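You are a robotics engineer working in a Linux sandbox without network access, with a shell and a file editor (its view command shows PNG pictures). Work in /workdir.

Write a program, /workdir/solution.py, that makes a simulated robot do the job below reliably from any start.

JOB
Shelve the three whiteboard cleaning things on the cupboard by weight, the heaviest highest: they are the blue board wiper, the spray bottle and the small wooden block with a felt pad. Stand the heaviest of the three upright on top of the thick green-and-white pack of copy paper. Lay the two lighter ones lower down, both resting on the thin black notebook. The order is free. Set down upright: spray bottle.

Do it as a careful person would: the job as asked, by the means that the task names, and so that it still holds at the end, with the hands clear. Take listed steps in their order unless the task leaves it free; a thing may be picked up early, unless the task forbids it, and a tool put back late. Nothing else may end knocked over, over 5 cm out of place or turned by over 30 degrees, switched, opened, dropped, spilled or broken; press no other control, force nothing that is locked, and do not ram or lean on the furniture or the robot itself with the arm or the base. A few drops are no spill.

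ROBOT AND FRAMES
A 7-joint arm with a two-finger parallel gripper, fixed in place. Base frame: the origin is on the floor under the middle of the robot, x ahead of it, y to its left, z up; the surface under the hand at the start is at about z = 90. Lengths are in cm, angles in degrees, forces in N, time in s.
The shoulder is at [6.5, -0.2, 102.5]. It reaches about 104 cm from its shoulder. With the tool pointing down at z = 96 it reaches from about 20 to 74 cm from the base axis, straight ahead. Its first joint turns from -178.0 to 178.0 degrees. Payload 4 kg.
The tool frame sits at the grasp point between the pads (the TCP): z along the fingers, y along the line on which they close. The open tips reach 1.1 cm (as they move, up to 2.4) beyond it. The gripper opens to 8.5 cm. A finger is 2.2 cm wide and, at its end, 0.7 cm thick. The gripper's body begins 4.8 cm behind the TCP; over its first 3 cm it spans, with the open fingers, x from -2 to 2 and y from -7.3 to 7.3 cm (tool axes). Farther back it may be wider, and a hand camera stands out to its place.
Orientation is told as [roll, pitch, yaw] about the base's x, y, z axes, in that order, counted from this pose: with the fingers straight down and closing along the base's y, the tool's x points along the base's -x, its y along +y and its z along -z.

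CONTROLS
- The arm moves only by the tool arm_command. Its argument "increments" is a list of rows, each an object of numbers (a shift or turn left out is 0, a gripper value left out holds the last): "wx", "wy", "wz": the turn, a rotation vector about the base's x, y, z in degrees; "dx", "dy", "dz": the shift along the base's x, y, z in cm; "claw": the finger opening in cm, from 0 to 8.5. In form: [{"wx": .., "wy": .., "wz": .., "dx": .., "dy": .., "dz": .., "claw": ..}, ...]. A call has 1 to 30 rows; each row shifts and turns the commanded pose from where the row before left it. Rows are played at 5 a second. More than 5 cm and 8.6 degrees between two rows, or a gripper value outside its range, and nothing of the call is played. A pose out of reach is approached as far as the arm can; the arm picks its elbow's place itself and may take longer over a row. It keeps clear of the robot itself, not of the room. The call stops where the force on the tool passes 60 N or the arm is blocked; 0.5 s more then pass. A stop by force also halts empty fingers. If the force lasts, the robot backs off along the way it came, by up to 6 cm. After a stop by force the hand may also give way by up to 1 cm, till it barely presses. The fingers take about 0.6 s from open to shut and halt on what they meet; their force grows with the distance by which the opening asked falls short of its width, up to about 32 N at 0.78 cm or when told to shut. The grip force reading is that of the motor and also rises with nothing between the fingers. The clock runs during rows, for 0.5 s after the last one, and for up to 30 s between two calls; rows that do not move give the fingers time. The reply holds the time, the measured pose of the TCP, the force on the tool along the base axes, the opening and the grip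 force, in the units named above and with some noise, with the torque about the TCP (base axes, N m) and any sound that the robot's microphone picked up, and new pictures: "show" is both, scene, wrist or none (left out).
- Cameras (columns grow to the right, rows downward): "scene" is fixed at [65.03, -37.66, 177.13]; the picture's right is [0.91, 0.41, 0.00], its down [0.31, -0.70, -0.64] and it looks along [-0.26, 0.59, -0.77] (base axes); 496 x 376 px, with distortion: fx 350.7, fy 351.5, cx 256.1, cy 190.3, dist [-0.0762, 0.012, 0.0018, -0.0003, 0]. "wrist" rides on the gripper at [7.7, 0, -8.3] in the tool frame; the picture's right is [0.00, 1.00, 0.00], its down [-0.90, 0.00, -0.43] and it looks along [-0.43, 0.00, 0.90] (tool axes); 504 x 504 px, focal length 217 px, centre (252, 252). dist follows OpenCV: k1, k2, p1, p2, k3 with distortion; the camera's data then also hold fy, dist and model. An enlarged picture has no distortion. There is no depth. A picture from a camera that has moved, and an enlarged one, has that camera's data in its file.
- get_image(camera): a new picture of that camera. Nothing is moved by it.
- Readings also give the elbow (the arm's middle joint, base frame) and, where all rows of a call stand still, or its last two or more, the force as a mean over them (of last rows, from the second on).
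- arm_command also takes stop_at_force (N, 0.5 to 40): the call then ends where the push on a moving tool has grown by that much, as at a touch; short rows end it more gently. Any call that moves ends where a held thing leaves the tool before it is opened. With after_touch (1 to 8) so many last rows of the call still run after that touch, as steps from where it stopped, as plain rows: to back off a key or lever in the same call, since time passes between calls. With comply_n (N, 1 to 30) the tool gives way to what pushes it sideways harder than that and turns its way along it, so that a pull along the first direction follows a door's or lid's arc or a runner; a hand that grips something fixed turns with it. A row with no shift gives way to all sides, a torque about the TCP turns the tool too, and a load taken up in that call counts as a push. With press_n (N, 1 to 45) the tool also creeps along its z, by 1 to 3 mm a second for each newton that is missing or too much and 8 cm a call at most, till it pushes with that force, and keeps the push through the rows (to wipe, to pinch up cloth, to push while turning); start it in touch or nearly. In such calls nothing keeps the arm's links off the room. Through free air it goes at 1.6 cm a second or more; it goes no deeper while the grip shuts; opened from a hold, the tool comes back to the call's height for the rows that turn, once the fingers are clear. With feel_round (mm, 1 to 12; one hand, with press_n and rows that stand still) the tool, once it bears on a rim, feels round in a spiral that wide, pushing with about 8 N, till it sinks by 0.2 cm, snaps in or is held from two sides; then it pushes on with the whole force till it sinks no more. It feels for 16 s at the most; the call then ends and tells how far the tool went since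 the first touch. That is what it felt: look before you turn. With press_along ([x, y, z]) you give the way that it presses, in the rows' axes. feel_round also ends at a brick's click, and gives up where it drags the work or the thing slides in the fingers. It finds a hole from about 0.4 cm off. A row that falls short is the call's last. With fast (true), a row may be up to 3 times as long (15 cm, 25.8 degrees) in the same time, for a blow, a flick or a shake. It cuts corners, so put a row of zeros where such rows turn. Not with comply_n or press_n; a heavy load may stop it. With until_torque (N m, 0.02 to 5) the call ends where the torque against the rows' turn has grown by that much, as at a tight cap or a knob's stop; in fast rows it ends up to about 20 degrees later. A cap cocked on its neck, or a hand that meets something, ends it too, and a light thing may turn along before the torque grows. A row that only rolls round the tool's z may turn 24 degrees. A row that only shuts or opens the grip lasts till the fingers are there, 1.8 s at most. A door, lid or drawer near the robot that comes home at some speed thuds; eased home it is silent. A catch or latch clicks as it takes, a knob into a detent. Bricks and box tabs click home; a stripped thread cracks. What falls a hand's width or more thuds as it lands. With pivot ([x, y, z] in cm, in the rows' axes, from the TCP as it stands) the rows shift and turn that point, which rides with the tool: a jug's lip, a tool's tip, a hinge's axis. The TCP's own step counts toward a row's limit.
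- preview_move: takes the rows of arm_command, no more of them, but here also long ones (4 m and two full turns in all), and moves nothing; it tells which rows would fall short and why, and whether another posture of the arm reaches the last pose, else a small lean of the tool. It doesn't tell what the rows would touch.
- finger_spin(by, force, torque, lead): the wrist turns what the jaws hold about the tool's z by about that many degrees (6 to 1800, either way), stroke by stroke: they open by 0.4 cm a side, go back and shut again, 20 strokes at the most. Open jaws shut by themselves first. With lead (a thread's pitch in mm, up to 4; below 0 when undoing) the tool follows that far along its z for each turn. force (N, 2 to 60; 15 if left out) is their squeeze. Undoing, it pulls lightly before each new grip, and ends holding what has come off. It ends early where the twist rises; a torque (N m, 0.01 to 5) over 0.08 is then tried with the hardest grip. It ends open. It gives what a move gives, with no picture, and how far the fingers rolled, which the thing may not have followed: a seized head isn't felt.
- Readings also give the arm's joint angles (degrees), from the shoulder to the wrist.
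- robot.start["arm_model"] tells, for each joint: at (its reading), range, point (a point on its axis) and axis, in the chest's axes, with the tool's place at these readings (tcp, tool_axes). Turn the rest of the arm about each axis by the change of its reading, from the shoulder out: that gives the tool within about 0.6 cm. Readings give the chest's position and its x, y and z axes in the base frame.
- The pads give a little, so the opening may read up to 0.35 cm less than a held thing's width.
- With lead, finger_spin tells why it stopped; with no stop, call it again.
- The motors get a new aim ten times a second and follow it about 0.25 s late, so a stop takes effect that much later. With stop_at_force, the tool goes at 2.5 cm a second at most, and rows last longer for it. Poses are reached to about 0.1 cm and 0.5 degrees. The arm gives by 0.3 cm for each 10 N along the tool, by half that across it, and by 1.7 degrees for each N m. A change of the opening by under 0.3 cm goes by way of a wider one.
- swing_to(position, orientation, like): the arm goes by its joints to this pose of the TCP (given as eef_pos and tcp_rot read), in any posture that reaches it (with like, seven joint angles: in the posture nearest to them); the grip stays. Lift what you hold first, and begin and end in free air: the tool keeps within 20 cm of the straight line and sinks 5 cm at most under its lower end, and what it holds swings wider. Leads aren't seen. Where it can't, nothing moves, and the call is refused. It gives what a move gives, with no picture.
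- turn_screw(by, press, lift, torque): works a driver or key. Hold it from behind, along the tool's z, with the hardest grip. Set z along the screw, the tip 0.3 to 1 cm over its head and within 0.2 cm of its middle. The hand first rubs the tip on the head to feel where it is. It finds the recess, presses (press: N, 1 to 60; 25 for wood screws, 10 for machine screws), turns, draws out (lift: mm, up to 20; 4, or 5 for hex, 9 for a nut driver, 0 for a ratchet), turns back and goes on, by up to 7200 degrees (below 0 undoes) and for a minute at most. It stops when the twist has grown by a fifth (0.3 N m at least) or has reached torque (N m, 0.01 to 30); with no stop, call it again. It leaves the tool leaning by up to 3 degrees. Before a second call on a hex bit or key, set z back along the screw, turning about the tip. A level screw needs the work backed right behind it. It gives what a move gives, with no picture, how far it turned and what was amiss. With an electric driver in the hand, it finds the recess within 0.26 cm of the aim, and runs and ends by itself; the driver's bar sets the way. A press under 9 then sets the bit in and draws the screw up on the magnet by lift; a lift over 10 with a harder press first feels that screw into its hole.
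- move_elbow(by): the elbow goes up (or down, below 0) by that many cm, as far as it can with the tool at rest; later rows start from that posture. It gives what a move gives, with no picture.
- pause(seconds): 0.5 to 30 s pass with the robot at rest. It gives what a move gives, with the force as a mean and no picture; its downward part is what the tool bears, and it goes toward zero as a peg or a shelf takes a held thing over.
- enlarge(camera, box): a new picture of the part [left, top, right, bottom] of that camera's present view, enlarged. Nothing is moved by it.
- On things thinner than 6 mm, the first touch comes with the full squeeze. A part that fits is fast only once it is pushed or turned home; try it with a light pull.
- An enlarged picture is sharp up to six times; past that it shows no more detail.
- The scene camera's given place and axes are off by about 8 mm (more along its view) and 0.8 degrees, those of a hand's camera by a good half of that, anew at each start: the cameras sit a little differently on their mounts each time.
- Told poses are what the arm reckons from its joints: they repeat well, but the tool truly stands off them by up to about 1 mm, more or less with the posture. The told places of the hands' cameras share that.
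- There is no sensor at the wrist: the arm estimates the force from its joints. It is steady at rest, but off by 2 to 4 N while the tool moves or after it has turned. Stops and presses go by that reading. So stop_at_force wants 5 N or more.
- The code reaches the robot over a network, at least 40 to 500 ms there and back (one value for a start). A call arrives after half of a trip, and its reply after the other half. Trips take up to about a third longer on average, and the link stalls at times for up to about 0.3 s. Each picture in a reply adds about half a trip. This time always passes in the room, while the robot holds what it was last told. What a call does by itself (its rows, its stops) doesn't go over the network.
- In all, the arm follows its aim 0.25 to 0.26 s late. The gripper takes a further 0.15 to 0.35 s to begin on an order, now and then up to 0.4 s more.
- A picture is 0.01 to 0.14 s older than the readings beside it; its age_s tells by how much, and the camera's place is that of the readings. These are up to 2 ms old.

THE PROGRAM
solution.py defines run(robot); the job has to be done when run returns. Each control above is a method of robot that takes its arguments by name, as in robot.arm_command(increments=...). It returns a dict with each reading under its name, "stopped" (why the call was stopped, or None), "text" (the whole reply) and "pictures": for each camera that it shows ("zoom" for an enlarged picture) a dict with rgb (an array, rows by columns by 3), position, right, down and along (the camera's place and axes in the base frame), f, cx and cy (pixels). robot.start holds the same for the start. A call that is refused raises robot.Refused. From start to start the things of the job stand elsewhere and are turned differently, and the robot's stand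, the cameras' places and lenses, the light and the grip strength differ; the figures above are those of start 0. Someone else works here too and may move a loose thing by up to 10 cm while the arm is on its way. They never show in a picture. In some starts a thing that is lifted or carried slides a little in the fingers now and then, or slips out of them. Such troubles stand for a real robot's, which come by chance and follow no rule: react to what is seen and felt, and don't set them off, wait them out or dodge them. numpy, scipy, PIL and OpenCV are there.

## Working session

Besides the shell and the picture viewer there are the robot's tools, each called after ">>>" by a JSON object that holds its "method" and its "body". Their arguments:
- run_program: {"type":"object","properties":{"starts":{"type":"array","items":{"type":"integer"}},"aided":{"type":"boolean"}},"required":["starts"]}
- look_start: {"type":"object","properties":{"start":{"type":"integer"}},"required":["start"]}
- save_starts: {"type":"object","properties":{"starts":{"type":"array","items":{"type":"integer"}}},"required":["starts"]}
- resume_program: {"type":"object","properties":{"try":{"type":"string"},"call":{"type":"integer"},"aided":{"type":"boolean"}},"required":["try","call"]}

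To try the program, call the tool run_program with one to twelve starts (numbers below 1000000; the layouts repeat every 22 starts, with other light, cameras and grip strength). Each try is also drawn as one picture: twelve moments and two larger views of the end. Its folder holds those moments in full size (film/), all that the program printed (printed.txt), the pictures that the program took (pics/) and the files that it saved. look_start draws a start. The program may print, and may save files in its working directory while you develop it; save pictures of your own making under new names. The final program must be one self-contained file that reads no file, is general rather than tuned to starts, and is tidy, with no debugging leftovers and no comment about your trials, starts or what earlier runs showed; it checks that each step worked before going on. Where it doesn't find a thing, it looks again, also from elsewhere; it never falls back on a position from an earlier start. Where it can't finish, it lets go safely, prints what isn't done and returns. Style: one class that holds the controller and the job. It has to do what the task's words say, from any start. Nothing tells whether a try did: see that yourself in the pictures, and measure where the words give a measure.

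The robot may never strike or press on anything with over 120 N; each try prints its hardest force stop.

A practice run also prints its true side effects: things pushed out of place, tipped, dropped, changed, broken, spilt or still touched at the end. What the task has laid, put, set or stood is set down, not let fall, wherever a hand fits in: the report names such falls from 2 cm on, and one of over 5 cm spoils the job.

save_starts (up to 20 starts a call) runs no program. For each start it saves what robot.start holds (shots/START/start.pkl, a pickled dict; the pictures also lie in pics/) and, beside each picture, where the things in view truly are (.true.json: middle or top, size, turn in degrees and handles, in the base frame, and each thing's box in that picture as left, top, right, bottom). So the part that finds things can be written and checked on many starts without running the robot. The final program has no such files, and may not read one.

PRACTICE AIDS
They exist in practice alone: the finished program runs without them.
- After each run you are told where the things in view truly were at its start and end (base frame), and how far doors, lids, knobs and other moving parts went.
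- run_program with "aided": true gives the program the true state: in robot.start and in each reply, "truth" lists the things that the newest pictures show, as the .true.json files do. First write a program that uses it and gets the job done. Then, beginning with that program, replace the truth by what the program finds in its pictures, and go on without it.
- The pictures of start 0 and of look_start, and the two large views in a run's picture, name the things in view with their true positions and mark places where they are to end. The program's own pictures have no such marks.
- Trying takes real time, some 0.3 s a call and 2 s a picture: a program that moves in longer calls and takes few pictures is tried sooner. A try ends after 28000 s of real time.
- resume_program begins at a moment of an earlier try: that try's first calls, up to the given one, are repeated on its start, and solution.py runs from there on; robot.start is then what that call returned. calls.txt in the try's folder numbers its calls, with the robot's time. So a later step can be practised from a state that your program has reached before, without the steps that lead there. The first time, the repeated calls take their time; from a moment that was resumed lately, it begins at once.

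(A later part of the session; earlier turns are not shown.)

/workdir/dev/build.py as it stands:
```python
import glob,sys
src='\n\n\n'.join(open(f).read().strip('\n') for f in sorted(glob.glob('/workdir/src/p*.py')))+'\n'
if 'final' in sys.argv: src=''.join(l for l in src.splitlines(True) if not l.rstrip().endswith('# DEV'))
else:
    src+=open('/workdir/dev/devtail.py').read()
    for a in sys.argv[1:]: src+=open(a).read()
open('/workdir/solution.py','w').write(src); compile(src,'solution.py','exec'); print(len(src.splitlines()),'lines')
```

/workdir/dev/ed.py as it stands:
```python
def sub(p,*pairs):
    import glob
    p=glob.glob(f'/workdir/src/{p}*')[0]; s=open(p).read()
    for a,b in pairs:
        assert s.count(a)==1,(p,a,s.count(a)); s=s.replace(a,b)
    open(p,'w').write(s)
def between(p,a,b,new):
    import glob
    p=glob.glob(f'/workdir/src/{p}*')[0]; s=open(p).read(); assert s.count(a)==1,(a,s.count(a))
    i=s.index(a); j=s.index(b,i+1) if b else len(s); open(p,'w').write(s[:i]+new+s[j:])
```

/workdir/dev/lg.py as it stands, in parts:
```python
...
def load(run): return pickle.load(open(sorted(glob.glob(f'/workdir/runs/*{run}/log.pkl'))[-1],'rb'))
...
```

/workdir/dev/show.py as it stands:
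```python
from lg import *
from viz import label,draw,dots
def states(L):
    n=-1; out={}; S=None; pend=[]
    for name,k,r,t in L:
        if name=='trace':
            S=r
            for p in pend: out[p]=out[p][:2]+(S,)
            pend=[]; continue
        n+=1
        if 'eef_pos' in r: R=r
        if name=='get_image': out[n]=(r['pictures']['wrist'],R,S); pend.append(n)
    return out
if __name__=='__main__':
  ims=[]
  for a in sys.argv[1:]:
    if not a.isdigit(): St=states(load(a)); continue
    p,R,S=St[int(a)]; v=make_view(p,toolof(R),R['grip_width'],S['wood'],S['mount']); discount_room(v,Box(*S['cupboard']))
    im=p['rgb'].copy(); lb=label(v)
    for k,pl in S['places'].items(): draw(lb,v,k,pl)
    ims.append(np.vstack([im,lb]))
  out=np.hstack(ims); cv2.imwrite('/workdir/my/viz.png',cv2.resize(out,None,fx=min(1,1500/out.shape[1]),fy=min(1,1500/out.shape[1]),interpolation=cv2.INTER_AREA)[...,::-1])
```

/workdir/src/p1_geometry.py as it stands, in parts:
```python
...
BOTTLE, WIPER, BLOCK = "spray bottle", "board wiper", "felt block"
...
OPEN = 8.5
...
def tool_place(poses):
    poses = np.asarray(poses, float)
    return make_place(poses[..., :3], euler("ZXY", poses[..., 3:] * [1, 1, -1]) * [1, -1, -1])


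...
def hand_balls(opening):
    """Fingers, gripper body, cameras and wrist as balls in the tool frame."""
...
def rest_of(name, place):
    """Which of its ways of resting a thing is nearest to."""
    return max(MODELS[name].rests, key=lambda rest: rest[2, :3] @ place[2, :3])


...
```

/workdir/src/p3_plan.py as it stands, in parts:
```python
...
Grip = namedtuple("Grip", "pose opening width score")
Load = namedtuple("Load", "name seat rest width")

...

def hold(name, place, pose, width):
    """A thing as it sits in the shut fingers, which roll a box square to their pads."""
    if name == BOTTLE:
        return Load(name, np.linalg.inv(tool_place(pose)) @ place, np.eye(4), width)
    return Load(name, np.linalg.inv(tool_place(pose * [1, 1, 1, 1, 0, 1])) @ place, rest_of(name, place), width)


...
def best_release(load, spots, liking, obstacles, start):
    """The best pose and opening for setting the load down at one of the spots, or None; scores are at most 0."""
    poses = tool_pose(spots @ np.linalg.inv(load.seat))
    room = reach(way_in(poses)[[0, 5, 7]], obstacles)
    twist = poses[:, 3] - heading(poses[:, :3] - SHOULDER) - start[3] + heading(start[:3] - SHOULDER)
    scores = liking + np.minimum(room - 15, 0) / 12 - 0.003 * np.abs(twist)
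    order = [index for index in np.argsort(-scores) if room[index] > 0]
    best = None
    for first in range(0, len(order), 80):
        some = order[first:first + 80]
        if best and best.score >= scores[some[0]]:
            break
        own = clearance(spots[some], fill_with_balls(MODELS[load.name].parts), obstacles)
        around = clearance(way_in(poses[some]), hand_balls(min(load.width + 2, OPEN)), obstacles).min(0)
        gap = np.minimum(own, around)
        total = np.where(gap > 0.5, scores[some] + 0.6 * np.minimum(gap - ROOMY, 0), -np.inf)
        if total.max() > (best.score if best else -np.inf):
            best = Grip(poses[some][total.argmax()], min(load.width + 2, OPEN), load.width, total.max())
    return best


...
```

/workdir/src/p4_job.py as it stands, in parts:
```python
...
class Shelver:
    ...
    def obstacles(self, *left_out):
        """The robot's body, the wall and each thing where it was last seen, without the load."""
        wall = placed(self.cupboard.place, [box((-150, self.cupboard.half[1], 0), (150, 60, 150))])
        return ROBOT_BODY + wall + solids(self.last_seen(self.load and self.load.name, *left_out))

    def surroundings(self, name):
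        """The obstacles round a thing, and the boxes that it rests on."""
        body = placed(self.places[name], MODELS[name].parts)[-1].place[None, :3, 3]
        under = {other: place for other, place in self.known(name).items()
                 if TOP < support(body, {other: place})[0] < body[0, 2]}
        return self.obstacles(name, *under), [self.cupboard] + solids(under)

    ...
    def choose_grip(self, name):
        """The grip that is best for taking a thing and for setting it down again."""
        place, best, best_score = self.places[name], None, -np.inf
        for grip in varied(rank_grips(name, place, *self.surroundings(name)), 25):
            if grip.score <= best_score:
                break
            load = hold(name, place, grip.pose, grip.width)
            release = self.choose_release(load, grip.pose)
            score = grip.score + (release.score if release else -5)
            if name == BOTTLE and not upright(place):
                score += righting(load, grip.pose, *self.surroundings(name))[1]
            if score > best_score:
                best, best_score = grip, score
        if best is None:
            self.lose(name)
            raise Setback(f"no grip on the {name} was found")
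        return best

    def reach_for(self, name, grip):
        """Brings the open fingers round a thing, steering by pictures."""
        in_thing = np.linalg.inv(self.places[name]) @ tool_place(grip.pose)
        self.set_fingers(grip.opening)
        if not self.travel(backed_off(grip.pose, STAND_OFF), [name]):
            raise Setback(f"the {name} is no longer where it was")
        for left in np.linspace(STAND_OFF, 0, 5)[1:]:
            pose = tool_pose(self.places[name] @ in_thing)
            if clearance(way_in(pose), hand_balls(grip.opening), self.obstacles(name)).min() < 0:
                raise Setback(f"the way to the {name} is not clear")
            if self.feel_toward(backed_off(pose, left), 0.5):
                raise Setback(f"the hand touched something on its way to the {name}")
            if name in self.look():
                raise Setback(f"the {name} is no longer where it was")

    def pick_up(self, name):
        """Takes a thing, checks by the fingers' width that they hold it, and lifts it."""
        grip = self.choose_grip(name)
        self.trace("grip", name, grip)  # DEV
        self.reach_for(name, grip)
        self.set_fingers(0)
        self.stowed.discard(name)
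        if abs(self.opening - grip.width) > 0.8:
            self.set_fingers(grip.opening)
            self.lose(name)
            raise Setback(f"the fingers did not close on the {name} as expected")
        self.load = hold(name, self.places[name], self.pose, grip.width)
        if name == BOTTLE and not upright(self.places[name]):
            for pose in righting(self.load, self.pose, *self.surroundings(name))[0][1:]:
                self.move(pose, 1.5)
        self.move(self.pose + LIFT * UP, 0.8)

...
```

View /workdir/my/viz.png

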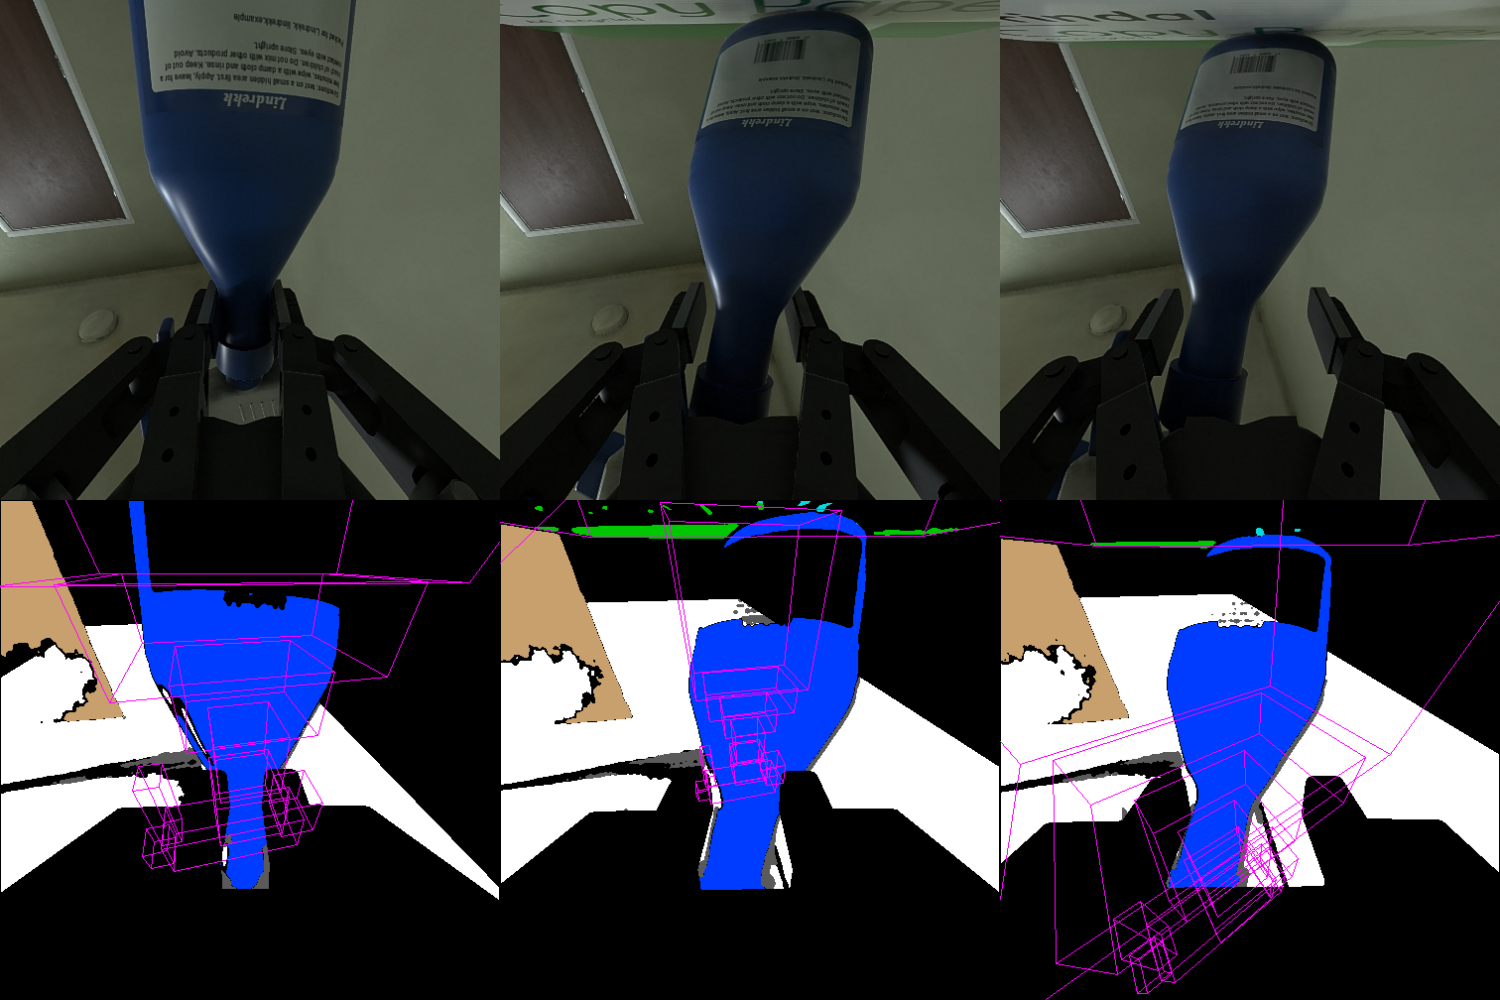

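```bash
cd /workdir/dev && python3 - <<'E'
from ed import *
sub('p3',('Load = namedtuple("Load", "name seat rest width")','Load = namedtuple("Load", "name seat rest width opening")'),
('''def hold(name, place, pose, width):
    """A thing as it sits in the shut fingers, which roll a box square to their pads."""
    if name == BOTTLE:
        return Load(name, np.linalg.inv(tool_place(pose)) @ place, np.eye(4), width)
    return Load(name, np.linalg.inv(tool_place(pose * [1, 1, 1, 1, 0, 1])) @ place, rest_of(name, place), width)
''','''def hold(name, place, grip):
    """A thing as it sits in the shut fingers, which roll a box square to their pads, and the opening to free it."""
    pose, rest = (grip.pose, np.eye(4)) if name == BOTTLE else (grip.pose * [1, 1, 1, 1, 0, 1], rest_of(name, place))
    return Load(name, np.linalg.inv(tool_place(pose)) @ place, rest, grip.width, min(grip.width + 2, grip.opening))
'''),
("hand_balls(min(load.width + 2, OPEN))","hand_balls(load.opening)"),
("Grip(poses[some][total.argmax()], min(load.width + 2, OPEN), load.width","Grip(poses[some][total.argmax()], load.opening, load.width"))
sub('p4',("hold(name, place, grip.pose, grip.width)","hold(name, place, grip)"),
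("hold(name, self.places[name], self.pose, grip.width)","hold(name, self.places[name], grip._replace(pose=self.pose))"),
("hand_balls(grip.opening), self.obstacles(name)).min() < 0","hand_balls(grip.opening), self.surroundings(name)[0]).min() < 0"))
E
python3 build.py
```

```text
1329 lines
```

>>> {"method": "run_program", "body": {"starts": [14,4,9,10,12,13,16,17,20,21], "aided": true}}

```text
start 14: the program ran to its end; ended at 283 s after 139 calls; force stops 0; side effects: none; picture: runs/013_start14/film.png
truly, at the start (base frame, cm): alcohol spray bottle middle [33.1, 48.7, 101.2], turned -132.0 degrees; ream of paper middle [68.7, 16.0, 92.6], turned 146.0 degrees; felt cleaning block middle [18.4, 33.9, 91.2], turned 45.0 degrees; notebook middle [43.4, 32.4, 90.6], turned -34.0 degrees; board wiper middle [7.5, 39.2, 91.3], turned 110.0 degrees; book middle [18.9, 57.9, 101.7], turned -45.0 degrees; glue stick middle [22.8, 41.2, 94.8], turned 45.0 degrees; book middle [16.3, 60.5, 101.7], turned -45.0 degrees; book middle [13.7, 63.1, 101.7], turned -45.0 degrees; alcohol spray bottle trigger middle [35.1, 51.0, 108.0], turned to -0.0 degrees (shut 0.0, open 20.0)
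truly, at the end (base frame, cm): alcohol spray bottle middle [70.2, 15.8, 106.4], turned 176.0 degrees; ream of paper middle [68.7, 16.0, 92.6], turned 146.0 degrees; felt cleaning block middle [41.0, 26.9, 92.5], turned -34.0 degrees; notebook middle [43.4, 32.4, 90.6], turned -34.0 degrees; board wiper middle [46.3, 36.4, 92.6], turned 146.0 degrees; book middle [18.9, 57.9, 101.7], turned -45.0 degrees; glue stick middle [22.8, 41.2, 94.8], turned 45.0 degrees; book middle [16.3, 60.5, 101.7], turned -45.0 degrees; book middle [13.7, 63.1, 101.7], turned -45.0 degrees
truly, parts that move: alcohol spray bottle trigger turns from 0 (shut) to 20 (open) degrees: -0 at the start, -0 to -0 on the way, -0 at the end
Setback: the felt block is no longer where it was
Setback: the felt block slipped out of the fingers

start 4: the program ran to its end; ended at 488 s after 254 calls; force stops 0; side effects: none; picture: runs/013_start4/film.png
truly, at the start (base frame, cm): alcohol spray bottle middle [48.2, 41.5, 101.2], turned 119.0 degrees; ream of paper middle [64.6, 13.7, 92.6], turned -5.0 degrees; felt cleaning block middle [16.3, 32.0, 91.2], turned -132.0 degrees; notebook middle [35.6, 28.1, 90.6], turned -55.0 degrees; board wiper middle [9.1, 40.7, 91.3], turned -133.0 degrees; glue stick middle [22.8, 41.2, 94.8], turned 45.0 degrees; book middle [18.9, 57.9, 101.7], turned -45.0 degrees; book middle [16.3, 60.5, 101.7], turned -45.0 degrees; book middle [13.7, 63.1, 101.7], turned -45.0 degrees; alcohol spray bottle trigger middle [49.7, 38.9, 108.0], turned to -0.0 degrees (shut 0.0, open 20.0)
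truly, at the end (base frame, cm): alcohol spray bottle middle [64.5, 12.7, 106.4], turned 70.0 degrees; ream of paper middle [64.6, 13.7, 92.6], turned -5.0 degrees; felt cleaning block middle [35.1, 24.0, 92.5], turned -152.0 degrees; notebook middle [35.6, 28.1, 90.6], turned -55.0 degrees; board wiper middle [40.0, 30.8, 92.6], turned 125.0 degrees; book middle [18.9, 57.9, 101.7], turned -45.0 degrees; glue stick middle [22.8, 41.2, 94.8], turned 45.0 degrees; book middle [16.3, 60.5, 101.7], turned -45.0 degrees; book middle [13.7, 63.1, 101.7], turned -45.0 degrees
truly, parts that move: alcohol spray bottle trigger turns from 0 (shut) to 20 (open) degrees: -0 at the start, -0 to -0 on the way, -0 at the end; left cupboard door slides from 0 (shut) to 335 (open) mm: 0 at the start, 0 to 0 on the way, 0 at the end
Setback: the board wiper is no longer where it was
Setback: the board wiper slipped out of the fingers
Setback: the board wiper is no longer where it was
Setback: the felt block slipped out of the fingers
Setback: the felt block slipped out of the fingers
Setback: the felt block slipped out of the fingers
Setback: the felt block is no longer where it was

start 9: the program ran to its end; ended at 216 s after 97 calls; force stops 0; side effects: none; picture: runs/013_start9/film.png
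truly, at the start (base frame, cm): alcohol spray bottle middle [46.4, 58.3, 101.2], turned -147.0 degrees; ream of paper middle [62.4, 15.2, 92.6], turned 121.0 degrees; felt cleaning block middle [22.7, 41.1, 91.2], turned 42.0 degrees; notebook middle [38.7, 34.6, 90.6], turned 141.0 degrees; board wiper middle [27.7, 62.9, 91.3], turned 60.0 degrees; glue stick middle [22.9, 48.3, 94.8], turned 45.0 degrees; book middle [18.9, 65.0, 101.7], turned -45.0 degrees; alcohol spray bottle trigger middle [49.0, 60.0, 108.0], turned to -0.0 degrees (shut 0.0, open 20.0); book middle [16.3, 67.6, 101.7], turned -45.0 degrees; book middle [13.7, 70.2, 101.7], turned -45.0 degrees
truly, at the end (base frame, cm): alcohol spray bottle middle [63.6, 14.5, 106.4], turned 166.0 degrees; ream of paper middle [62.4, 15.2, 92.6], turned 121.0 degrees; felt cleaning block middle [42.5, 36.7, 92.5], turned 51.0 degrees; notebook middle [38.7, 34.6, 90.6], turned 141.0 degrees; board wiper middle [35.2, 31.1, 92.6], turned -40.0 degrees; alcohol spray bottle trigger middle [66.6, 13.8, 113.2], turned to -0.0 degrees (shut 0.0, open 20.0)
truly, parts that move: alcohol spray bottle trigger turns from 0 (shut) to 20 (open) degrees: -0 at the start, -0 to -0 on the way, -0 at the end

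start 10: the program ran to its end; ended at 219 s after 99 calls; force stops 0; side effects: none; picture: runs/013_start10/film.png
truly, at the start (base frame, cm): alcohol spray bottle middle [53.6, 57.4, 101.2], turned 7.0 degrees; ream of paper middle [74.7, 16.1, 92.6], turned -124.0 degrees; felt cleaning block middle [23.3, 36.6, 91.2], turned 129.0 degrees; notebook middle [51.1, 29.0, 90.6], turned 135.0 degrees; board wiper middle [29.5, 52.1, 91.3], turned 45.0 degrees; glue stick middle [33.5, 44.8, 94.8], turned 45.0 degrees; book middle [29.5, 61.4, 101.7], turned -45.0 degrees; book middle [26.9, 64.1, 101.7], turned -45.0 degrees; book middle [24.3, 66.7, 101.7], turned -45.0 degrees
truly, at the end (base frame, cm): alcohol spray bottle middle [74.1, 16.4, 106.4], turned -34.0 degrees; ream of paper middle [74.7, 16.1, 92.6], turned -124.0 degrees; felt cleaning block middle [55.2, 30.9, 92.5], turned 47.0 degrees; notebook middle [51.1, 29.0, 90.6], turned 135.0 degrees; board wiper middle [47.1, 25.7, 92.6], turned -45.0 degrees; book middle [29.5, 61.4, 101.7], turned -45.0 degrees; glue stick middle [33.5, 44.8, 94.8], turned 45.0 degrees; book middle [26.9, 64.1, 101.7], turned -45.0 degrees; book middle [24.3, 66.7, 101.7], turned -45.0 degrees
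truly, parts that move: alcohol spray bottle trigger turns from 0 (shut) to 20 (open) degrees: -0 at the start, -0 to -0 on the way, -0 at the end

start 12: the program ran to its end; ended at 276 s after 127 calls; force stops 0; side effects: none; picture: runs/013_start12/film.png
truly, at the start (base frame, cm): alcohol spray bottle middle [54.7, 37.2, 101.2], turned -112.0 degrees; ream of paper middle [66.3, 5.3, 92.6], turned 62.0 degrees; felt cleaning block middle [20.9, 38.5, 91.2], turned 72.0 degrees; notebook middle [42.9, 19.6, 90.6], turned -35.0 degrees; board wiper middle [32.4, 52.9, 91.3], turned -123.0 degrees; alcohol spray bottle trigger middle [55.9, 40.0, 108.0], turned to -0.0 degrees (shut 0.0, open 20.0); glue stick middle [29.9, 41.2, 94.8], turned 45.0 degrees; book middle [26.0, 57.9, 101.7], turned -45.0 degrees; book middle [23.3, 60.5, 101.7], turned -45.0 degrees; book middle [20.7, 63.1, 101.7], turned -45.0 degrees
truly, at the end (base frame, cm): alcohol spray bottle middle [67.2, 5.0, 106.4], turned -179.0 degrees; ream of paper middle [66.3, 5.3, 92.6], turned 62.0 degrees; felt cleaning block middle [43.4, 25.5, 92.5], turned 55.0 degrees; notebook middle [42.9, 19.6, 90.6], turned -35.0 degrees; board wiper middle [40.5, 15.4, 92.6], turned 146.0 degrees; book middle [26.0, 57.9, 101.7], turned -45.0 degrees; book middle [23.3, 60.5, 101.7], turned -45.0 degrees; glue stick middle [29.9, 41.2, 94.8], turned 45.0 degrees; book middle [20.7, 63.1, 101.7], turned -45.0 degrees
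truly, parts that move: alcohol spray bottle trigger turns from 0 (shut) to 20 (open) degrees: -0 at the start, -0 to -0 on the way, -0 at the end
Setback: the board wiper is no longer where it was
Setback: the felt block is no longer where it was

start 13: the program ran to its end; ended at 231 s after 112 calls; force stops 0; side effects: none; picture: runs/013_start13/film.png
truly, at the start (base frame, cm): alcohol spray bottle middle [67.3, 14.5, 101.2], turned -5.0 degrees; ream of paper middle [41.6, -36.5, 92.6], turned 159.0 degrees; felt cleaning block middle [35.3, 20.9, 91.2], turned -15.0 degrees; notebook middle [60.8, -7.4, 90.6], turned 97.0 degrees; board wiper middle [33.2, 35.3, 91.3], turned 45.0 degrees; book middle [54.3, 27.6, 101.7], turned -90.0 degrees; book middle [54.3, 31.3, 101.7], turned -90.0 degrees; book middle [54.3, 35.0, 101.7], turned -90.0 degrees; glue stick middle [45.3, 13.0, 94.8], turned 0.0 degrees; alcohol spray bottle trigger middle [64.2, 14.7, 108.0], turned to -0.0 degrees (shut 0.0, open 20.0)
truly, at the end (base frame, cm): alcohol spray bottle middle [41.6, -35.5, 106.4], turned -66.0 degrees; ream of paper middle [41.6, -36.5, 92.6], turned 159.0 degrees; felt cleaning block middle [64.4, -4.6, 92.5], turned 6.0 degrees; notebook middle [60.8, -7.4, 90.6], turned 97.0 degrees; board wiper middle [55.5, -8.1, 92.6], turned -83.0 degrees; book middle [54.3, 27.6, 101.7], turned -90.0 degrees; book middle [54.3, 31.3, 101.7], turned -90.0 degrees; book middle [54.3, 35.0, 101.7], turned -90.0 degrees; glue stick middle [45.3, 13.0, 94.8], turned 0.0 degrees
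truly, parts that move: alcohol spray bottle trigger turns from 0 (shut) to 20 (open) degrees: -0 at the start, -0 to -0 on the way, -0 at the end
Setback: the board wiper is no longer where it was

start 16: the program ran to its end; ended at 249 s after 127 calls; force stops 0; side effects: none; picture: runs/013_start16/film.png
truly, at the start (base frame, cm): alcohol spray bottle middle [42.8, 59.6, 101.2], turned -147.0 degrees; ream of paper middle [61.2, 6.9, 92.6], turned -104.0 degrees; felt cleaning block middle [18.4, 41.7, 91.2], turned -34.0 degrees; notebook middle [39.3, 34.4, 90.6], turned 150.0 degrees; board wiper middle [6.4, 53.7, 91.3], turned -88.0 degrees; glue stick middle [26.4, 44.8, 94.8], turned 45.0 degrees; alcohol spray bottle trigger middle [45.4, 61.3, 108.0], turned to -0.0 degrees (shut 0.0, open 20.0); book middle [22.4, 61.4, 101.7], turned -45.0 degrees
truly, at the end (base frame, cm): alcohol spray bottle middle [62.1, 6.3, 106.4], turned 167.0 degrees; ream of paper middle [61.2, 6.9, 92.6], turned -103.0 degrees; felt cleaning block middle [41.3, 40.2, 92.5], turned -29.0 degrees; notebook middle [39.3, 34.4, 90.6], turned 150.0 degrees; board wiper middle [36.7, 30.2, 92.6], turned 150.0 degrees; alcohol spray bottle trigger middle [65.1, 5.6, 113.2], turned to -0.0 degrees (shut 0.0, open 20.0); glue stick middle [26.4, 44.8, 94.8], turned 45.0 degrees
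truly, parts that move: alcohol spray bottle trigger turns from 0 (shut) to 20 (open) degrees: -0 at the start, -0 to -0 on the way, -0 at the end
Setback: the board wiper slipped out of the fingers

start 17: the program ran to its end; ended at 192 s after 97 calls; force stops 0; side effects: none; picture: runs/013_start17/film.png
truly, at the start (base frame, cm): alcohol spray bottle middle [39.2, 59.6, 101.2], turned -138.0 degrees; ream of paper middle [63.8, 3.8, 92.6], turned -39.0 degrees; felt cleaning block middle [22.8, 37.3, 91.2], turned -113.0 degrees; notebook middle [44.3, 33.6, 90.6], turned 180.0 degrees; board wiper middle [12.2, 43.1, 91.3], turned -60.0 degrees; glue stick middle [29.9, 41.2, 94.8], turned 45.0 degrees; book middle [26.0, 57.9, 101.7], turned -45.0 degrees; book middle [23.3, 60.5, 101.7], turned -45.0 degrees; book middle [20.7, 63.1, 101.7], turned -45.0 degrees; alcohol spray bottle trigger middle [41.5, 61.6, 108.0], turned to -0.0 degrees (shut 0.0, open 20.0)
truly, at the end (base frame, cm): alcohol spray bottle middle [64.9, 3.4, 106.4], turned 171.0 degrees; ream of paper middle [63.8, 3.8, 92.6], turned -39.0 degrees; felt cleaning block middle [44.6, 39.8, 92.5], turned 180.0 degrees; notebook middle [44.3, 33.6, 90.6], turned 180.0 degrees; board wiper middle [44.2, 28.8, 92.6], turned 179.0 degrees; alcohol spray bottle trigger middle [67.9, 2.9, 113.2], turned to -0.0 degrees (shut 0.0, open 20.0)
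truly, parts that move: alcohol spray bottle trigger turns from 0 (shut) to 20 (open) degrees: -0 at the start, -0 to -0 on the way, -0 at the end

start 20: the program ran to its end; ended at 467 s after 236 calls; force stops 0; side effects: none; picture: runs/013_start20/film.png
truly, at the start (base frame, cm): alcohol spray bottle middle [32.4, 57.6, 101.2], turned 89.0 degrees; ream of paper middle [69.3, 19.5, 92.6], turned -156.0 degrees; felt cleaning block middle [16.7, 44.4, 91.2], turned 90.0 degrees; notebook middle [38.0, 39.5, 90.6], turned 135.0 degrees; board wiper middle [0.7, 65.5, 91.3], turned -46.0 degrees; alcohol spray bottle trigger middle [32.3, 54.5, 108.0], turned to -0.0 degrees (shut 0.0, open 20.0); glue stick middle [26.4, 51.8, 94.8], turned 45.0 degrees; book middle [22.4, 68.5, 101.7], turned -45.0 degrees; book middle [19.8, 71.1, 101.7], turned -45.0 degrees; book middle [17.2, 73.7, 101.7], turned -45.0 degrees
truly, at the end (base frame, cm): alcohol spray bottle middle [67.9, 18.7, 106.4], turned 39.0 degrees; ream of paper middle [69.3, 19.5, 92.6], turned -156.0 degrees; felt cleaning block middle [42.2, 41.3, 92.5], turned 46.0 degrees; notebook middle [38.0, 39.5, 90.6], turned 135.0 degrees; board wiper middle [34.3, 36.4, 92.6], turned -47.0 degrees; glue stick middle [26.4, 51.8, 94.8], turned 45.0 degrees; book middle [22.4, 68.5, 101.7], turned -45.0 degrees; book middle [19.8, 71.1, 101.7], turned -45.0 degrees; book middle [17.2, 73.7, 101.7], turned -45.0 degrees
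truly, parts that move: alcohol spray bottle trigger turns from 0 (shut) to 20 (open) degrees: -0 at the start, -0 to -0 on the way, -0 at the end
Setback: the spray bottle slipped out of the fingers
Setback: the spray bottle slipped out of the fingers
Setback: the felt block is no longer where it was
Setback: not seen: felt block
Setback: the felt block is no longer where it was
Setback: not seen: felt block
Setback: the felt block is no longer where it was

start 21: the program ran to its end; ended at 298 s after 138 calls; force stops 0; side effects: none; picture: runs/013_start21/film.png
truly, at the start (base frame, cm): alcohol spray bottle middle [22.3, 52.9, 101.2], turned -56.0 degrees; ream of paper middle [61.9, 14.6, 92.6], turned -44.0 degrees; felt cleaning block middle [12.7, 35.8, 91.2], turned 128.0 degrees; notebook middle [33.7, 29.6, 90.6], turned -33.0 degrees; board wiper middle [-0.3, 52.0, 91.3], turned -163.0 degrees; glue stick middle [19.3, 44.8, 94.8], turned 45.0 degrees; alcohol spray bottle trigger middle [20.6, 55.4, 108.0], turned to -0.0 degrees (shut 0.0, open 20.0)
truly, at the end (base frame, cm): alcohol spray bottle middle [62.7, 15.0, 106.4], turned -149.0 degrees; ream of paper middle [61.9, 14.6, 92.6], turned -44.0 degrees; felt cleaning block middle [29.8, 24.8, 92.5], turned 148.0 degrees; notebook middle [33.7, 29.6, 90.6], turned -33.0 degrees; board wiper middle [36.6, 33.6, 92.6], turned 147.0 degrees; alcohol spray bottle trigger middle [65.3, 16.6, 113.2], turned to -0.0 degrees (shut 0.0, open 20.0)
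truly, parts that move: alcohol spray bottle trigger turns from 0 (shut) to 20 (open) degrees: -0 at the start, -0 to -0 on the way, -0 at the end
Setback: the fingers did not close on the felt block as expected
```

```bash
cd /workdir/dev && python3 audit.py 013; python3 lg.py 013_start4 36 260 | grep -v get_image | cut -c1-150
```

```text
013_start10 inset [6.3, 1.5, 2.6] tilt [0, 0, 0] ['h45'] err 0.1/1 0.1/1 0.3/-1 | near glue 1.1@50 book 0.7@50 | finds  cpu 53
013_start12 inset [5.6, 1.5, 1.8] tilt [0, 0, 0] ['h20'] err 0.2/0 0.3/-0 0.1/1 | near book 0.6@48 note 1.2@119 | finds 45boar 82felt? 92felt cpu 71
013_start13 inset [5.5, 2.0, 2.8] tilt [0, 0, 0] ['h35'] err 0.3/0 0.3/1 0.2/1 | near  | finds 47boar cpu 55
013_start14 inset [6.1, 1.8, 2.2] tilt [0, 0, 0] ['h30'] err 0.1/-0 0.1/-0 0.2/-1 0.3/-0 | near  | finds 73felt 104felt cpu 78
013_start16 inset [6.3, 1.8, 2.1] tilt [0, 0, 0] ['h30'] err 0.3/-0 0.2/-0 0.2/-0 0.2/1 | near  | finds 66boar cpu 65
013_start17 inset [6.3, 1.9, 2.0] tilt [0, 0, 0] ['h25'] err 0.2/-0 0.2/0 0.5/1 | near book 0.7@20 | finds  cpu 49
013_start20 inset [7.0, 1.5, 2.6] tilt [0, 0, 0] ['h35', 'h30', 'h30'] err 0.2/-0 0.2/-0 0.2/-2 0.2/-1 0.3/2 | near pack 0.0@52 | finds 37spra 57felt 66spra 133felt? 141felt? 149felt 162felt? 170felt? 178felt 189felt? 199felt cpu 169
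013_start21 inset [5.9, 1.7, 1.9] tilt [0, 0, 0] ['h20'] err 0.2/0 0.1/-1 1.1/18 0.1/-0 | near  | finds 17felt? 77felt 105felt cpu 88
013_start4 inset [5.8, 1.7, 1.8] tilt [0, 0, 0] ['h40'] err 0.2/-0 0.3/-1 0.2/-0 0.5/-0 0.1/0 0.1/0 | near note -0.0@98 | finds 37boar 72boar 81boar 130felt 157note 157felt 182note 186felt 199felt? 209felt 240note? 240note? 248note cpu 165
013_start9 inset [5.8, 1.4, 2.9] tilt [0, 0, 0] ['h35'] err 0.3/-0 0.1/0 0.1/-0 | near wall 1.0@26 book 0.3@50 | finds  cpu 46
36 arm_c 9  t84 [ 44.8  18.5 117.   55.4  -0.3  26.6] w 8.36 fz -0.7 
   find board wiper (array([ 8.86, 40.6 , 90.  ]), np.float64(1.0), array([-0.24, -0.1 , -1.26]))
38 arm_c 11  t88 [ 42.4  14.8 125.9  55.4  -0.2  26.6] w 8.36 fz 0.7 
   grip board wiper [  9.1  40.8  92.4 226.    0.   -0. ] [8.5 5.2 6.3]
40 arm_c 2 claw t93 [ 42.4  14.8 125.9  55.4  -0.2  26.6] w 8.36 fz 1.4 
41 arm_c 14  t96 [ 31.3  23.4 118.  112.2   0.1  17.7] w 8.36 fz -0.6 
43 arm_c 14  t101 [ 20.2  32.2 110.2 169.   -0.3   8.9] w 8.36 fz -1.0 
45 arm_c 14  t105 [  9.   40.8 102.3 225.9   0.    0.1] w 8.36 fz -1.4 
47 arm_c 6 G t107 [  9.2  40.7  99.8 226.1   0.    0.1] w 8.36 fz -0.1 
49 arm_c 5 G t110 [  9.2  40.7  97.4 226.3   0.    0.1] w 8.36 fz 0.0 
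51 arm_c 6 G t112 [  9.2  40.7  94.8 226.3   0.    0.1] w 8.36 fz -0.3 
53 arm_c 6 G t114 [  9.4  40.9  92.3 226.3   0.    0.1] w 8.36 fz 0.2 
55 arm_c 2 claw t117 [  9.4  40.9  92.3 226.2   0.   -0. ] w 5.22 fz 0.4 
56 arm_c 7  t119 [  9.4  40.9  95.8 226.2   0.   -0. ] w 5.22 fz 0.1 
   release board wiper [ 40.   30.9  93.7 124.6   0.   -0. ] [ 7.2  5.2 -0.4]
57 arm_c 9  t122 [ 13.6  35.   98.4 235.2  -0.2  -0.2] w 5.22 fz 0.4 
59 arm_c 22  t128 [ 31.9  26.8  98.  162.2   0.    0.2] w 0.0 fz 1.8 stopped in row 22: the held thing left the tool; the command
60 arm_c 11  t130 [ 31.8  26.8 108.1 162.2  -0.1   0.1] w 0.0 fz 0.8 
62 arm_c 12  t134 [ 27.2  35.9 118.  116.    0.2  11.8] w 0.0 fz 0.8 
64 arm_c 12  t138 [ 22.6  45.  128.   69.6   0.   23.7] w 0.0 fz 1.5 
66 arm_c 2 claw t140 [ 22.6  45.  128.   69.6   0.   23.8] w 8.51 fz 0.6 
67 arm_c 10  t143 [ 42.4  31.2 128.   40.5   0.3  23.7] w 8.51 fz 2.2 
69 arm_c 6  t146 [ 47.7  19.7 128.   25.2   0.   24. ] w 8.51 fz 2.6 
71 arm_c 6  t149 [ 53.1   8.2 128.   10.   -0.1  24. ] w 8.51 fz 2.8 
   find board wiper (array([28.95, 28.26, 91.3 ]), np.float64(1.0), array([ 0.35,  0.06, -2.55]))
   grip board wiper [28.9 28.3 93.7 -7.6  0.  -0. ] [8.5 5.2 6.3]
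73 arm_c 2 claw t162 [ 53.1   8.2 128.   10.   -0.1  24. ] w 8.51 fz 2.5 
74 arm_c 8  t164 [ 41.   18.3 115.8   1.4  -0.2  12. ] w 8.51 fz 2.3 
76 arm_c 8  t167 [ 28.8  28.3 103.7  -7.5  -0.3  -0.2] w 8.51 fz 2.9 
78 arm_c 6 G t170 [ 28.6  28.2 101.1  -5.9  -0.2  -0.2] w 8.51 fz 0.3 
80 arm_c 6 G t172 [28.6 28.2 98.7 -5.9 -0.3 -0.2] w 8.51 fz 0.3 
   find board wiper (array([33.1 , 25.36, 91.3 ]), np.float64(1.0), array([ 0.1 ,  0.16, -0.04]))
82 arm_c 11  t176 [ 28.7  28.2 108.7  -5.9  -0.2  -0.2] w 8.51 fz -0.6 
   grip board wiper [ 33.1  25.4  93.7 174.    0.   -0. ] [8.5 5.2 6.3]
84 arm_c 2 claw t181 [ 28.7  28.2 108.7  -5.9  -0.2  -0.2] w 8.51 fz -1.3 
85 arm_c 18  t185 [ 30.8  26.9 106.2  84.2   0.   -0.3] w 8.51 fz 0.4 
87 arm_c 18  t190 [ 33.   25.4 103.7 174.   -0.2  -0.1] w 8.51 fz -3.7 
89 arm_c 6 G t192 [ 33.   25.4 101.1 173.9  -0.1  -0.2] w 8.51 fz 0.8 
91 arm_c 6 G t195 [ 32.9  25.4  98.6 173.9  -0.1  -0.1] w 8.51 fz -0.3 
93 arm_c 6 G t197 [ 33.   25.4  96.  174.   -0.1  -0.1] w 8.51 fz 1.0 
95 arm_c 6 G t199 [ 33.   25.3  93.5 173.9  -0.1  -0.1] w 8.51 fz -0.9 
97 arm_c 2 claw t202 [ 33.   25.3  93.6 173.9  -0.2  -0.2] w 5.22 fz -0.4 
98 arm_c 7  t204 [ 33.1  25.3  97.1 173.9  -0.2  -0.2] w 5.22 fz -1.3 
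   release board wiper [ 40.1  30.8  93.7 125.    0.   -0. ] [ 7.2  5.2 -0.3]
99 arm_c 14  t207 [ 39.9  30.9  97.  125.2  -0.2  -0. ] w 5.22 fz 0.7 
101 arm_c 19 G t211 [ 40.   30.8  93.6 125.2  -0.2  -0.1] w 5.22 fz -0.4 stopped in row 17: the force on the tool changed by as much 
102 arm_c 5 G t212 [ 40.   30.9  93.6 125.2  -0.2  -0.1] w 5.22 fz 0.7 stopped in row 3: the force on the tool changed by as much a
103 arm_c 2 claw t214 [ 40.   30.9  93.6 125.2  -0.3  -0.1] w 7.22 fz 0.7 
104 arm_c 11  t217 [ 39.9  30.9 103.6 125.2  -0.3  -0.1] w 7.22 fz -0.5 
   grip felt block [15.9 31.9 92.6 46.5  0.  10. ] [8.5 4.7 6.3]
106 arm_c 2 claw t222 [ 39.9  30.9 103.5 125.2  -0.2  -0.1] w 8.47 fz -0.2 
107 arm_c 9  t224 [ 27.3  30.8 103.   85.5   0.2   5.2] w 8.47 fz 0.7 
109 arm_c 9  t228 [ 14.6  30.6 102.5  46.4   0.4  10.1] w 8.47 fz -0.1 
111 arm_c 6 G t230 [ 15.2  30.9 100.   46.5   0.4  10. ] w 8.47 fz 0.6 
113 arm_c 6 G t232 [15.6 31.3 97.5 47.5  0.4  9.9] w 8.47 fz 0.8 
115 arm_c 6 G t234 [15.9 31.6 95.1 47.4  0.4  9.9] w 8.47 fz 0.7 
117 arm_c 6 G t237 [16.4 32.2 92.6 47.4  0.4  9.9] w 8.47 fz -0.4 
119 arm_c 2 claw t239 [16.4 32.2 92.6 47.4  0.5 10. ] w 4.74 fz 0.1 
120 arm_c 7  t241 [16.4 32.3 96.1 47.4  0.4 10. ] w 4.74 fz -1.7 
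   release felt block [33.5 24.1 93.9 34.1  0.  10. ] [ 6.7  4.7 -0.3]
121 arm_c 10  t245 [24.6 30.  97.1 50.9  0.2 10.1] w 0.0 fz -0.4 stopped in row 10: the held thing left the tool; the command
122 arm_c 11  t248 [ 23.6  28.5 106.9  50.9   0.2  10.2] w 0.0 fz -1.7 
124 arm_c 10  t251 [ 16.   39.8 125.   75.9   0.1   8.1] w 0.0 fz -1.2 
126 arm_c 2 claw t254 [ 16.   39.8 125.   75.9   0.1   8.1] w 8.51 fz -0.9 
127 arm_c 7  t256 [ 30.4  33.  124.9  53.7   0.1   8. ] w 8.51 fz -0.7 
129 arm_c 9  t260 [ 43.9  15.9 125.   22.8   0.3   8.1] w 8.51 fz -1.3 
   find felt block (array([21.76, 30.99, 90.  ]), np.float64(1.0), array([-0.04,  0.19,  1.69]))
   grip felt block [ 21.1  30.5  93.1  50.7 -10.   10. ] [8.5 4.7 4.4]
131 arm_c 2 claw t273 [ 43.9  15.9 125.   22.9   0.2   8.1] w 8.51 fz 0.1 
132 arm_c 8  t275 [ 31.3  23.1 113.8  37.   -5.    9.1] w 8.51 fz -0.5 
134 arm_c 8  t278 [ 18.7  30.2 102.7  50.9 -10.1  10. ] w 8.51 fz -0.4 
136 arm_c 6 G t281 [ 19.3  30.3 100.3  49.3 -10.   10. ] w 8.51 fz -0.1 
138 arm_c 6 G t284 [ 20.   30.4  97.9  48.3 -10.   10. ] w 8.51 fz 1.5 
140 arm_c 5 G t286 [ 20.5  30.4  95.5  48.9 -10.1   9.9] w 8.51 fz -0.6 
142 arm_c 6 G t288 [ 21.2  30.5  93.1  48.3 -10.1   9.9] w 8.51 fz -0.8 
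144 arm_c 2 claw t291 [ 21.2  30.5  93.2  48.2 -10.   10. ] w 4.92 fz -0.5 
145 arm_c 7  t293 [ 21.2  30.5  96.6  48.2 -10.   10. ] w 4.92 fz -2.0 
   release felt block [30.2 27.5 94.4 32.   0.  10. ] [ 6.7  4.7 -0.2]
146 arm_c 11  t296 [29.5 27.7 97.8 33.2 -0.5  9.7] w 0.0 fz -0.7 stopped in row 11: the held thing left the tool; the command
147 arm_c 11  t298 [ 28.1  26.8 107.7  33.2  -0.5   9.8] w 0.0 fz -0.7 
149 arm_c 6  t301 [ 22.3  34.7 116.8  54.8  -0.5  12.2] w 0.0 fz -1.7 
151 arm_c 6  t304 [ 16.6  42.7 126.   76.1  -0.1  14.7] w 0.0 fz -1.4 
153 arm_c 2 claw t306 [ 16.6  42.6 126.   76.1  -0.1  14.8] w 8.51 fz -1.9 
154 arm_c 9  t309 [ 35.1  33.  126.   48.9   0.   14.9] w 8.51 fz -1.5 
156 arm_c 10  t313 [ 47.9  13.4 126.   18.   -0.2  15.3] w 8.51 fz -1.5 
   find notebook (array([31.01, 27.67, 90.  ]), np.float64(1.0), array([ -4.59,  -0.43, -74.28]))
   find felt block (array([25.54, 29.23, 91.3 ]), np.float64(1.0), array([0.04, 0.03, 1.28]))
   grip felt block [25.5 29.2 93.8 44.3  0.  -0. ] [8.5 4.7 6.3]
158 arm_c 2 claw t325 [ 47.9  13.4 126.   18.1  -0.3  15.3] w 8.51 fz -2.5 
159 arm_c 8  t327 [ 36.7  21.3 115.   31.2  -0.3   7.9] w 8.51 fz -1.6 
161 arm_c 8  t330 [ 25.4  29.2 103.8  44.5  -0.3   0.1] w 8.51 fz -0.5 
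163 arm_c 6 G t333 [ 25.4  29.2 101.2  42.9  -0.2   0.1] w 8.51 fz -0.1 
165 arm_c 6 G t335 [25.3 29.1 98.8 43.4 -0.3 -0. ] w 8.51 fz 1.9 
167 arm_c 6 G t338 [25.4 29.1 96.3 43.4 -0.2 -0. ] w 8.51 fz -1.7 
169 arm_c 6 G t340 [25.4 29.1 93.8 43.4 -0.2 -0. ] w 8.51 fz 0.6 
171 arm_c 2 claw t342 [25.4 29.1 93.8 43.4 -0.2  0.1] w 4.74 fz 0.3 
172 arm_c 7  t344 [25.4 29.1 97.3 43.3 -0.2  0.1] w 3.59 fz -0.2 
   release felt block [ 34.1  23.4  93.8 -16.6   0.   -0. ] [ 6.7  4.7 -0.6]
173 arm_c 16  t346 [25.4 29.1 97.3 43.3 -0.2  0.2] w 0.0 fz -0.6 stopped in row 2: the held thing left the tool; the commande
174 arm_c 11  t348 [ 25.4  29.1 107.3  43.3  -0.2   0.2] w 0.0 fz 0.3 
176 arm_c 6  t351 [ 24.   37.  117.6  56.2  -0.2  12. ] w 0.0 fz -0.3 
178 arm_c 6  t354 [ 22.7  45.  128.   69.5   0.1  23.7] w 0.0 fz -1.6 
180 arm_c 2 claw t357 [ 22.7  45.  128.   69.4   0.1  23.8] w 8.51 fz -1.7 
181 arm_c 10  t360 [ 42.4  31.2 128.   40.5  -0.1  23.8] w 8.51 fz 0.3 
   find notebook (array([36.23, 28.13, 90.  ]), np.float64(1.0), array([0.63, 0.03, 0.27]))
183 arm_c 6  t363 [ 47.9  19.7 128.   25.3   0.   24. ] w 8.51 fz -1.4 
185 arm_c 6  t366 [ 53.2   8.2 128.   10.1   0.1  23.9] w 8.51 fz 0.1 
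   find felt block (array([25.36, 29.16, 90.  ]), np.float64(1.0), array([-0.14, -0.04, -3.42]))
   grip felt block [ 25.2  29.4  93.2  39.6 -15.   -0. ] [8.5 4.7 4.3]
187 arm_c 2 claw t378 [ 53.2   8.2 128.    9.6   0.1  23.9] w 8.51 fz 0.4 
188 arm_c 10  t381 [ 38.4  19.8 115.4  24.6  -7.6  12. ] w 8.51 fz 0.1 
190 arm_c 10  t384 [ 23.5  31.3 102.7  39.4 -15.2  -0. ] w 8.51 fz 1.0 
192 arm_c 6 G t386 [ 24.   30.4 100.4  42.3 -15.3  -0.1] w 8.51 fz 0.5 
194 arm_c 6 G t389 [ 24.4  30.   97.9  42.3 -15.3  -0.1] w 8.51 fz -0.7 
196 arm_c 6 G t391 [ 25.   29.5  95.5  42.3 -15.3  -0.1] w 8.51 fz 1.3 
198 arm_c 5 G t394 [ 25.3  29.   93.2  41.7 -15.3  -0.1] w 8.51 fz -1.2 
   find felt block None
200 arm_c 11  t397 [ 23.6  30.9 102.9  41.8 -15.2   0. ] w 8.51 fz -1.4 
202 arm_c 6  t399 [ 19.7  35.3 114.   58.7  -7.4   4.1] w 8.51 fz -0.4 
204 arm_c 6  t402 [ 15.8  39.7 125.   76.1  -0.1   7.9] w 8.51 fz -1.5 
206 arm_c 7  t405 [ 30.2  32.9 125.   53.6  -0.1   7.8] w 8.51 fz -1.7 
208 arm_c 9  t409 [ 43.8  15.7 125.   22.8   0.2   8. ] w 8.51 fz -0.7 
   find felt block (array([25.43, 29.19, 91.3 ]), np.float64(1.0), array([-0.07, -0.01,  1.43]))
   grip felt block [25.4 29.2 93.8 44.4  0.  -0. ] [8.5 4.7 6.3]
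210 arm_c 2 claw t420 [ 43.7  15.8 125.   22.9   0.1   8. ] w 8.51 fz -1.2 
211 arm_c 7  t422 [ 34.5  22.4 114.4  33.8  -0.2   3.8] w 8.51 fz -1.5 
213 arm_c 7  t425 [ 25.4  29.1 103.8  44.5   0.1  -0.1] w 8.51 fz 0.1 
215 arm_c 6 G t428 [ 25.4  29.1 101.3  43.4   0.1  -0.2] w 8.51 fz 0.3 
217 arm_c 6 G t430 [25.4 29.  98.8 43.4  0.1 -0.2] w 8.51 fz 0.1 
219 arm_c 6 G t433 [25.4 29.  96.3 42.8  0.1 -0.3] w 8.51 fz 0.4 
221 arm_c 6 G t435 [25.4 29.  93.8 43.4  0.1 -0.3] w 8.51 fz 0.2 
223 arm_c 2 claw t437 [25.4 29.  93.8 43.4  0.2 -0.2] w 4.74 fz 0.0 
224 arm_c 7  t439 [25.4 29.  97.3 43.4  0.1 -0.2] w 4.74 fz -0.9 
   release felt block [34.9 23.9 93.8 27.7  0.  -0. ] [ 6.7  4.7 -1.1]
225 arm_c 12  t442 [34.9 23.7 97.2 28.2 -0.3 -0.1] w 4.74 fz -1.3 
227 arm_c 19 G t447 [34.9 23.7 93.8 28.2 -0.3 -0.1] w 4.74 fz 1.3 stopped in row 16: the force on the tool changed by as much 
228 arm_c 5 G t448 [34.9 23.8 93.8 27.7  0.2 -0.2] w 4.74 fz -0.6 stopped in row 3: the force on the tool changed by as much a
229 arm_c 2 claw t449 [34.9 23.8 93.8 27.7  0.2 -0.2] w 6.73 fz -1.0 
230 arm_c 11  t452 [ 35.   23.8 103.8  27.7   0.2  -0.1] w 6.73 fz -0.4 
232 arm_c 6  t454 [ 41.4  18.6 114.9  23.    0.1   7.6] w 6.73 fz -0.8 
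234 arm_c 6  t457 [ 47.9  13.4 126.1  17.6   0.1  15.1] w 6.73 fz -1.6 
236 arm_c 2 claw t460 [ 47.8  13.4 126.1  17.6   0.1  15.1] w 8.51 fz -1.2 
237 arm_c 10  t462 [ 35.   33.  126.   48.4  -0.3  15. ] w 8.51 fz -1.9 
239 arm_c 9  t466 [ 16.6  42.6 126.1  76.1  -0.3  15.2] w 8.51 fz -2.5 
   find notebook None
   find notebook None
241 arm_c 4  t469 [ 22.8  44.9 128.   69.6   0.   24.1] w 8.51 fz -2.2 
243 arm_c 10  t472 [ 42.4  31.2 128.   40.8  -0.3  24.2] w 8.51 fz -1.2 
245 arm_c 6  t475 [ 47.9  19.6 128.1  25.3  -0.1  24.5] w 8.51 fz -2.3 
247 arm_c 6  t478 [ 53.3   8.  128.   10.    0.1  24.4] w 8.51 fz -1.6 
   find notebook (array([35.88, 28.13, 90.  ]), np.float64(1.0), array([ 0.28,  0.03, -0.04]))
249 arm_c 6  t481 [ 43.8  15.9 125.   22.6  -0.1   8.3] w 8.51 fz -1.4 
251 arm_c 9  t485 [ 30.2  33.  125.   53.8  -0.1   8.1] w 8.51 fz -1.9 
253 arm_c 7  t488 [ 15.9  39.7 125.   75.9  -0.1   8.2] w 8.51 fz -1.6 
   end
```

```bash
cd /workdir/dev && python3 lg.py 013_start4 148 158 -v | grep -v get_image | cut -c1-250; python3 show.py 013_start4 152 157 240
```

```text
       note 0.22>0.12(0.7) 6.6; boar 0.83>0.86(1.0) 0.3; glue 0.61>0.63(1.0) 0.1;
149 arm_c 6  t301 [ 22.3  34.7 116.8  54.8  -0.5  12.2] w 0.0 fz -1.7 
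       note 0.15>0.11(0.6) 6.3; book 0.63>0.67(0.4) 1.1; boar 0.80>0.82(1.0) 0.2; glue 0.42>0.44(1.0) 0.2;
151 arm_c 6  t304 [ 16.6  42.7 126.   76.1  -0.1  14.7] w 0.0 fz -1.4 
       pack 0.89>0.90(0.5) 0.3; book 0.48>0.51(1.0) 0.5; boar 0.76>0.76(1.0) 0.2; glue 0.05>0.06(1.0) 0.1;
153 arm_c 2 claw t306 [ 16.6  42.6 126.   76.1  -0.1  14.8] w 8.51 fz -1.9 
154 arm_c 9  t309 [ 35.1  33.  126.   48.9   0.   14.9] w 8.51 fz -1.5 
       pack 0.89>0.90(0.8) 0.1; note 0.07>0.03(0.7) 6.9; book 0.62>0.58(0.6) 2.1; boar 0.91>0.91(1.0) 0.2; glue 0.17>0.19(1.0) 0.2;
156 arm_c 10  t313 [ 47.9  13.4 126.   18.   -0.2  15.3] w 8.51 fz -1.5 
       pack 0.90>0.90(0.6) 0.1; note 0.03>0.45(0.6) 5.2; spra 0.66>0.67(1.0) 0.1; boar 0.89>0.89(1.0) 0.1; glue 0.35>0.42(0.8) 0.6;
   find notebook (array([31.01, 27.67, 90.  ]), np.float64(1.0), array([ -4.59,  -0.43, -74.28]))
   find felt block (array([25.54, 29.23, 91.3 ]), np.float64(1.0), array([0.04, 0.03, 1.28]))
   grip felt block [25.5 29.2 93.8 44.3  0.  -0. ] [8.5 4.7 6.3]
158 arm_c 2 claw t325 [ 47.9  13.4 126.   18.1  -0.3  15.3] w 8.51 fz -2.5 
```

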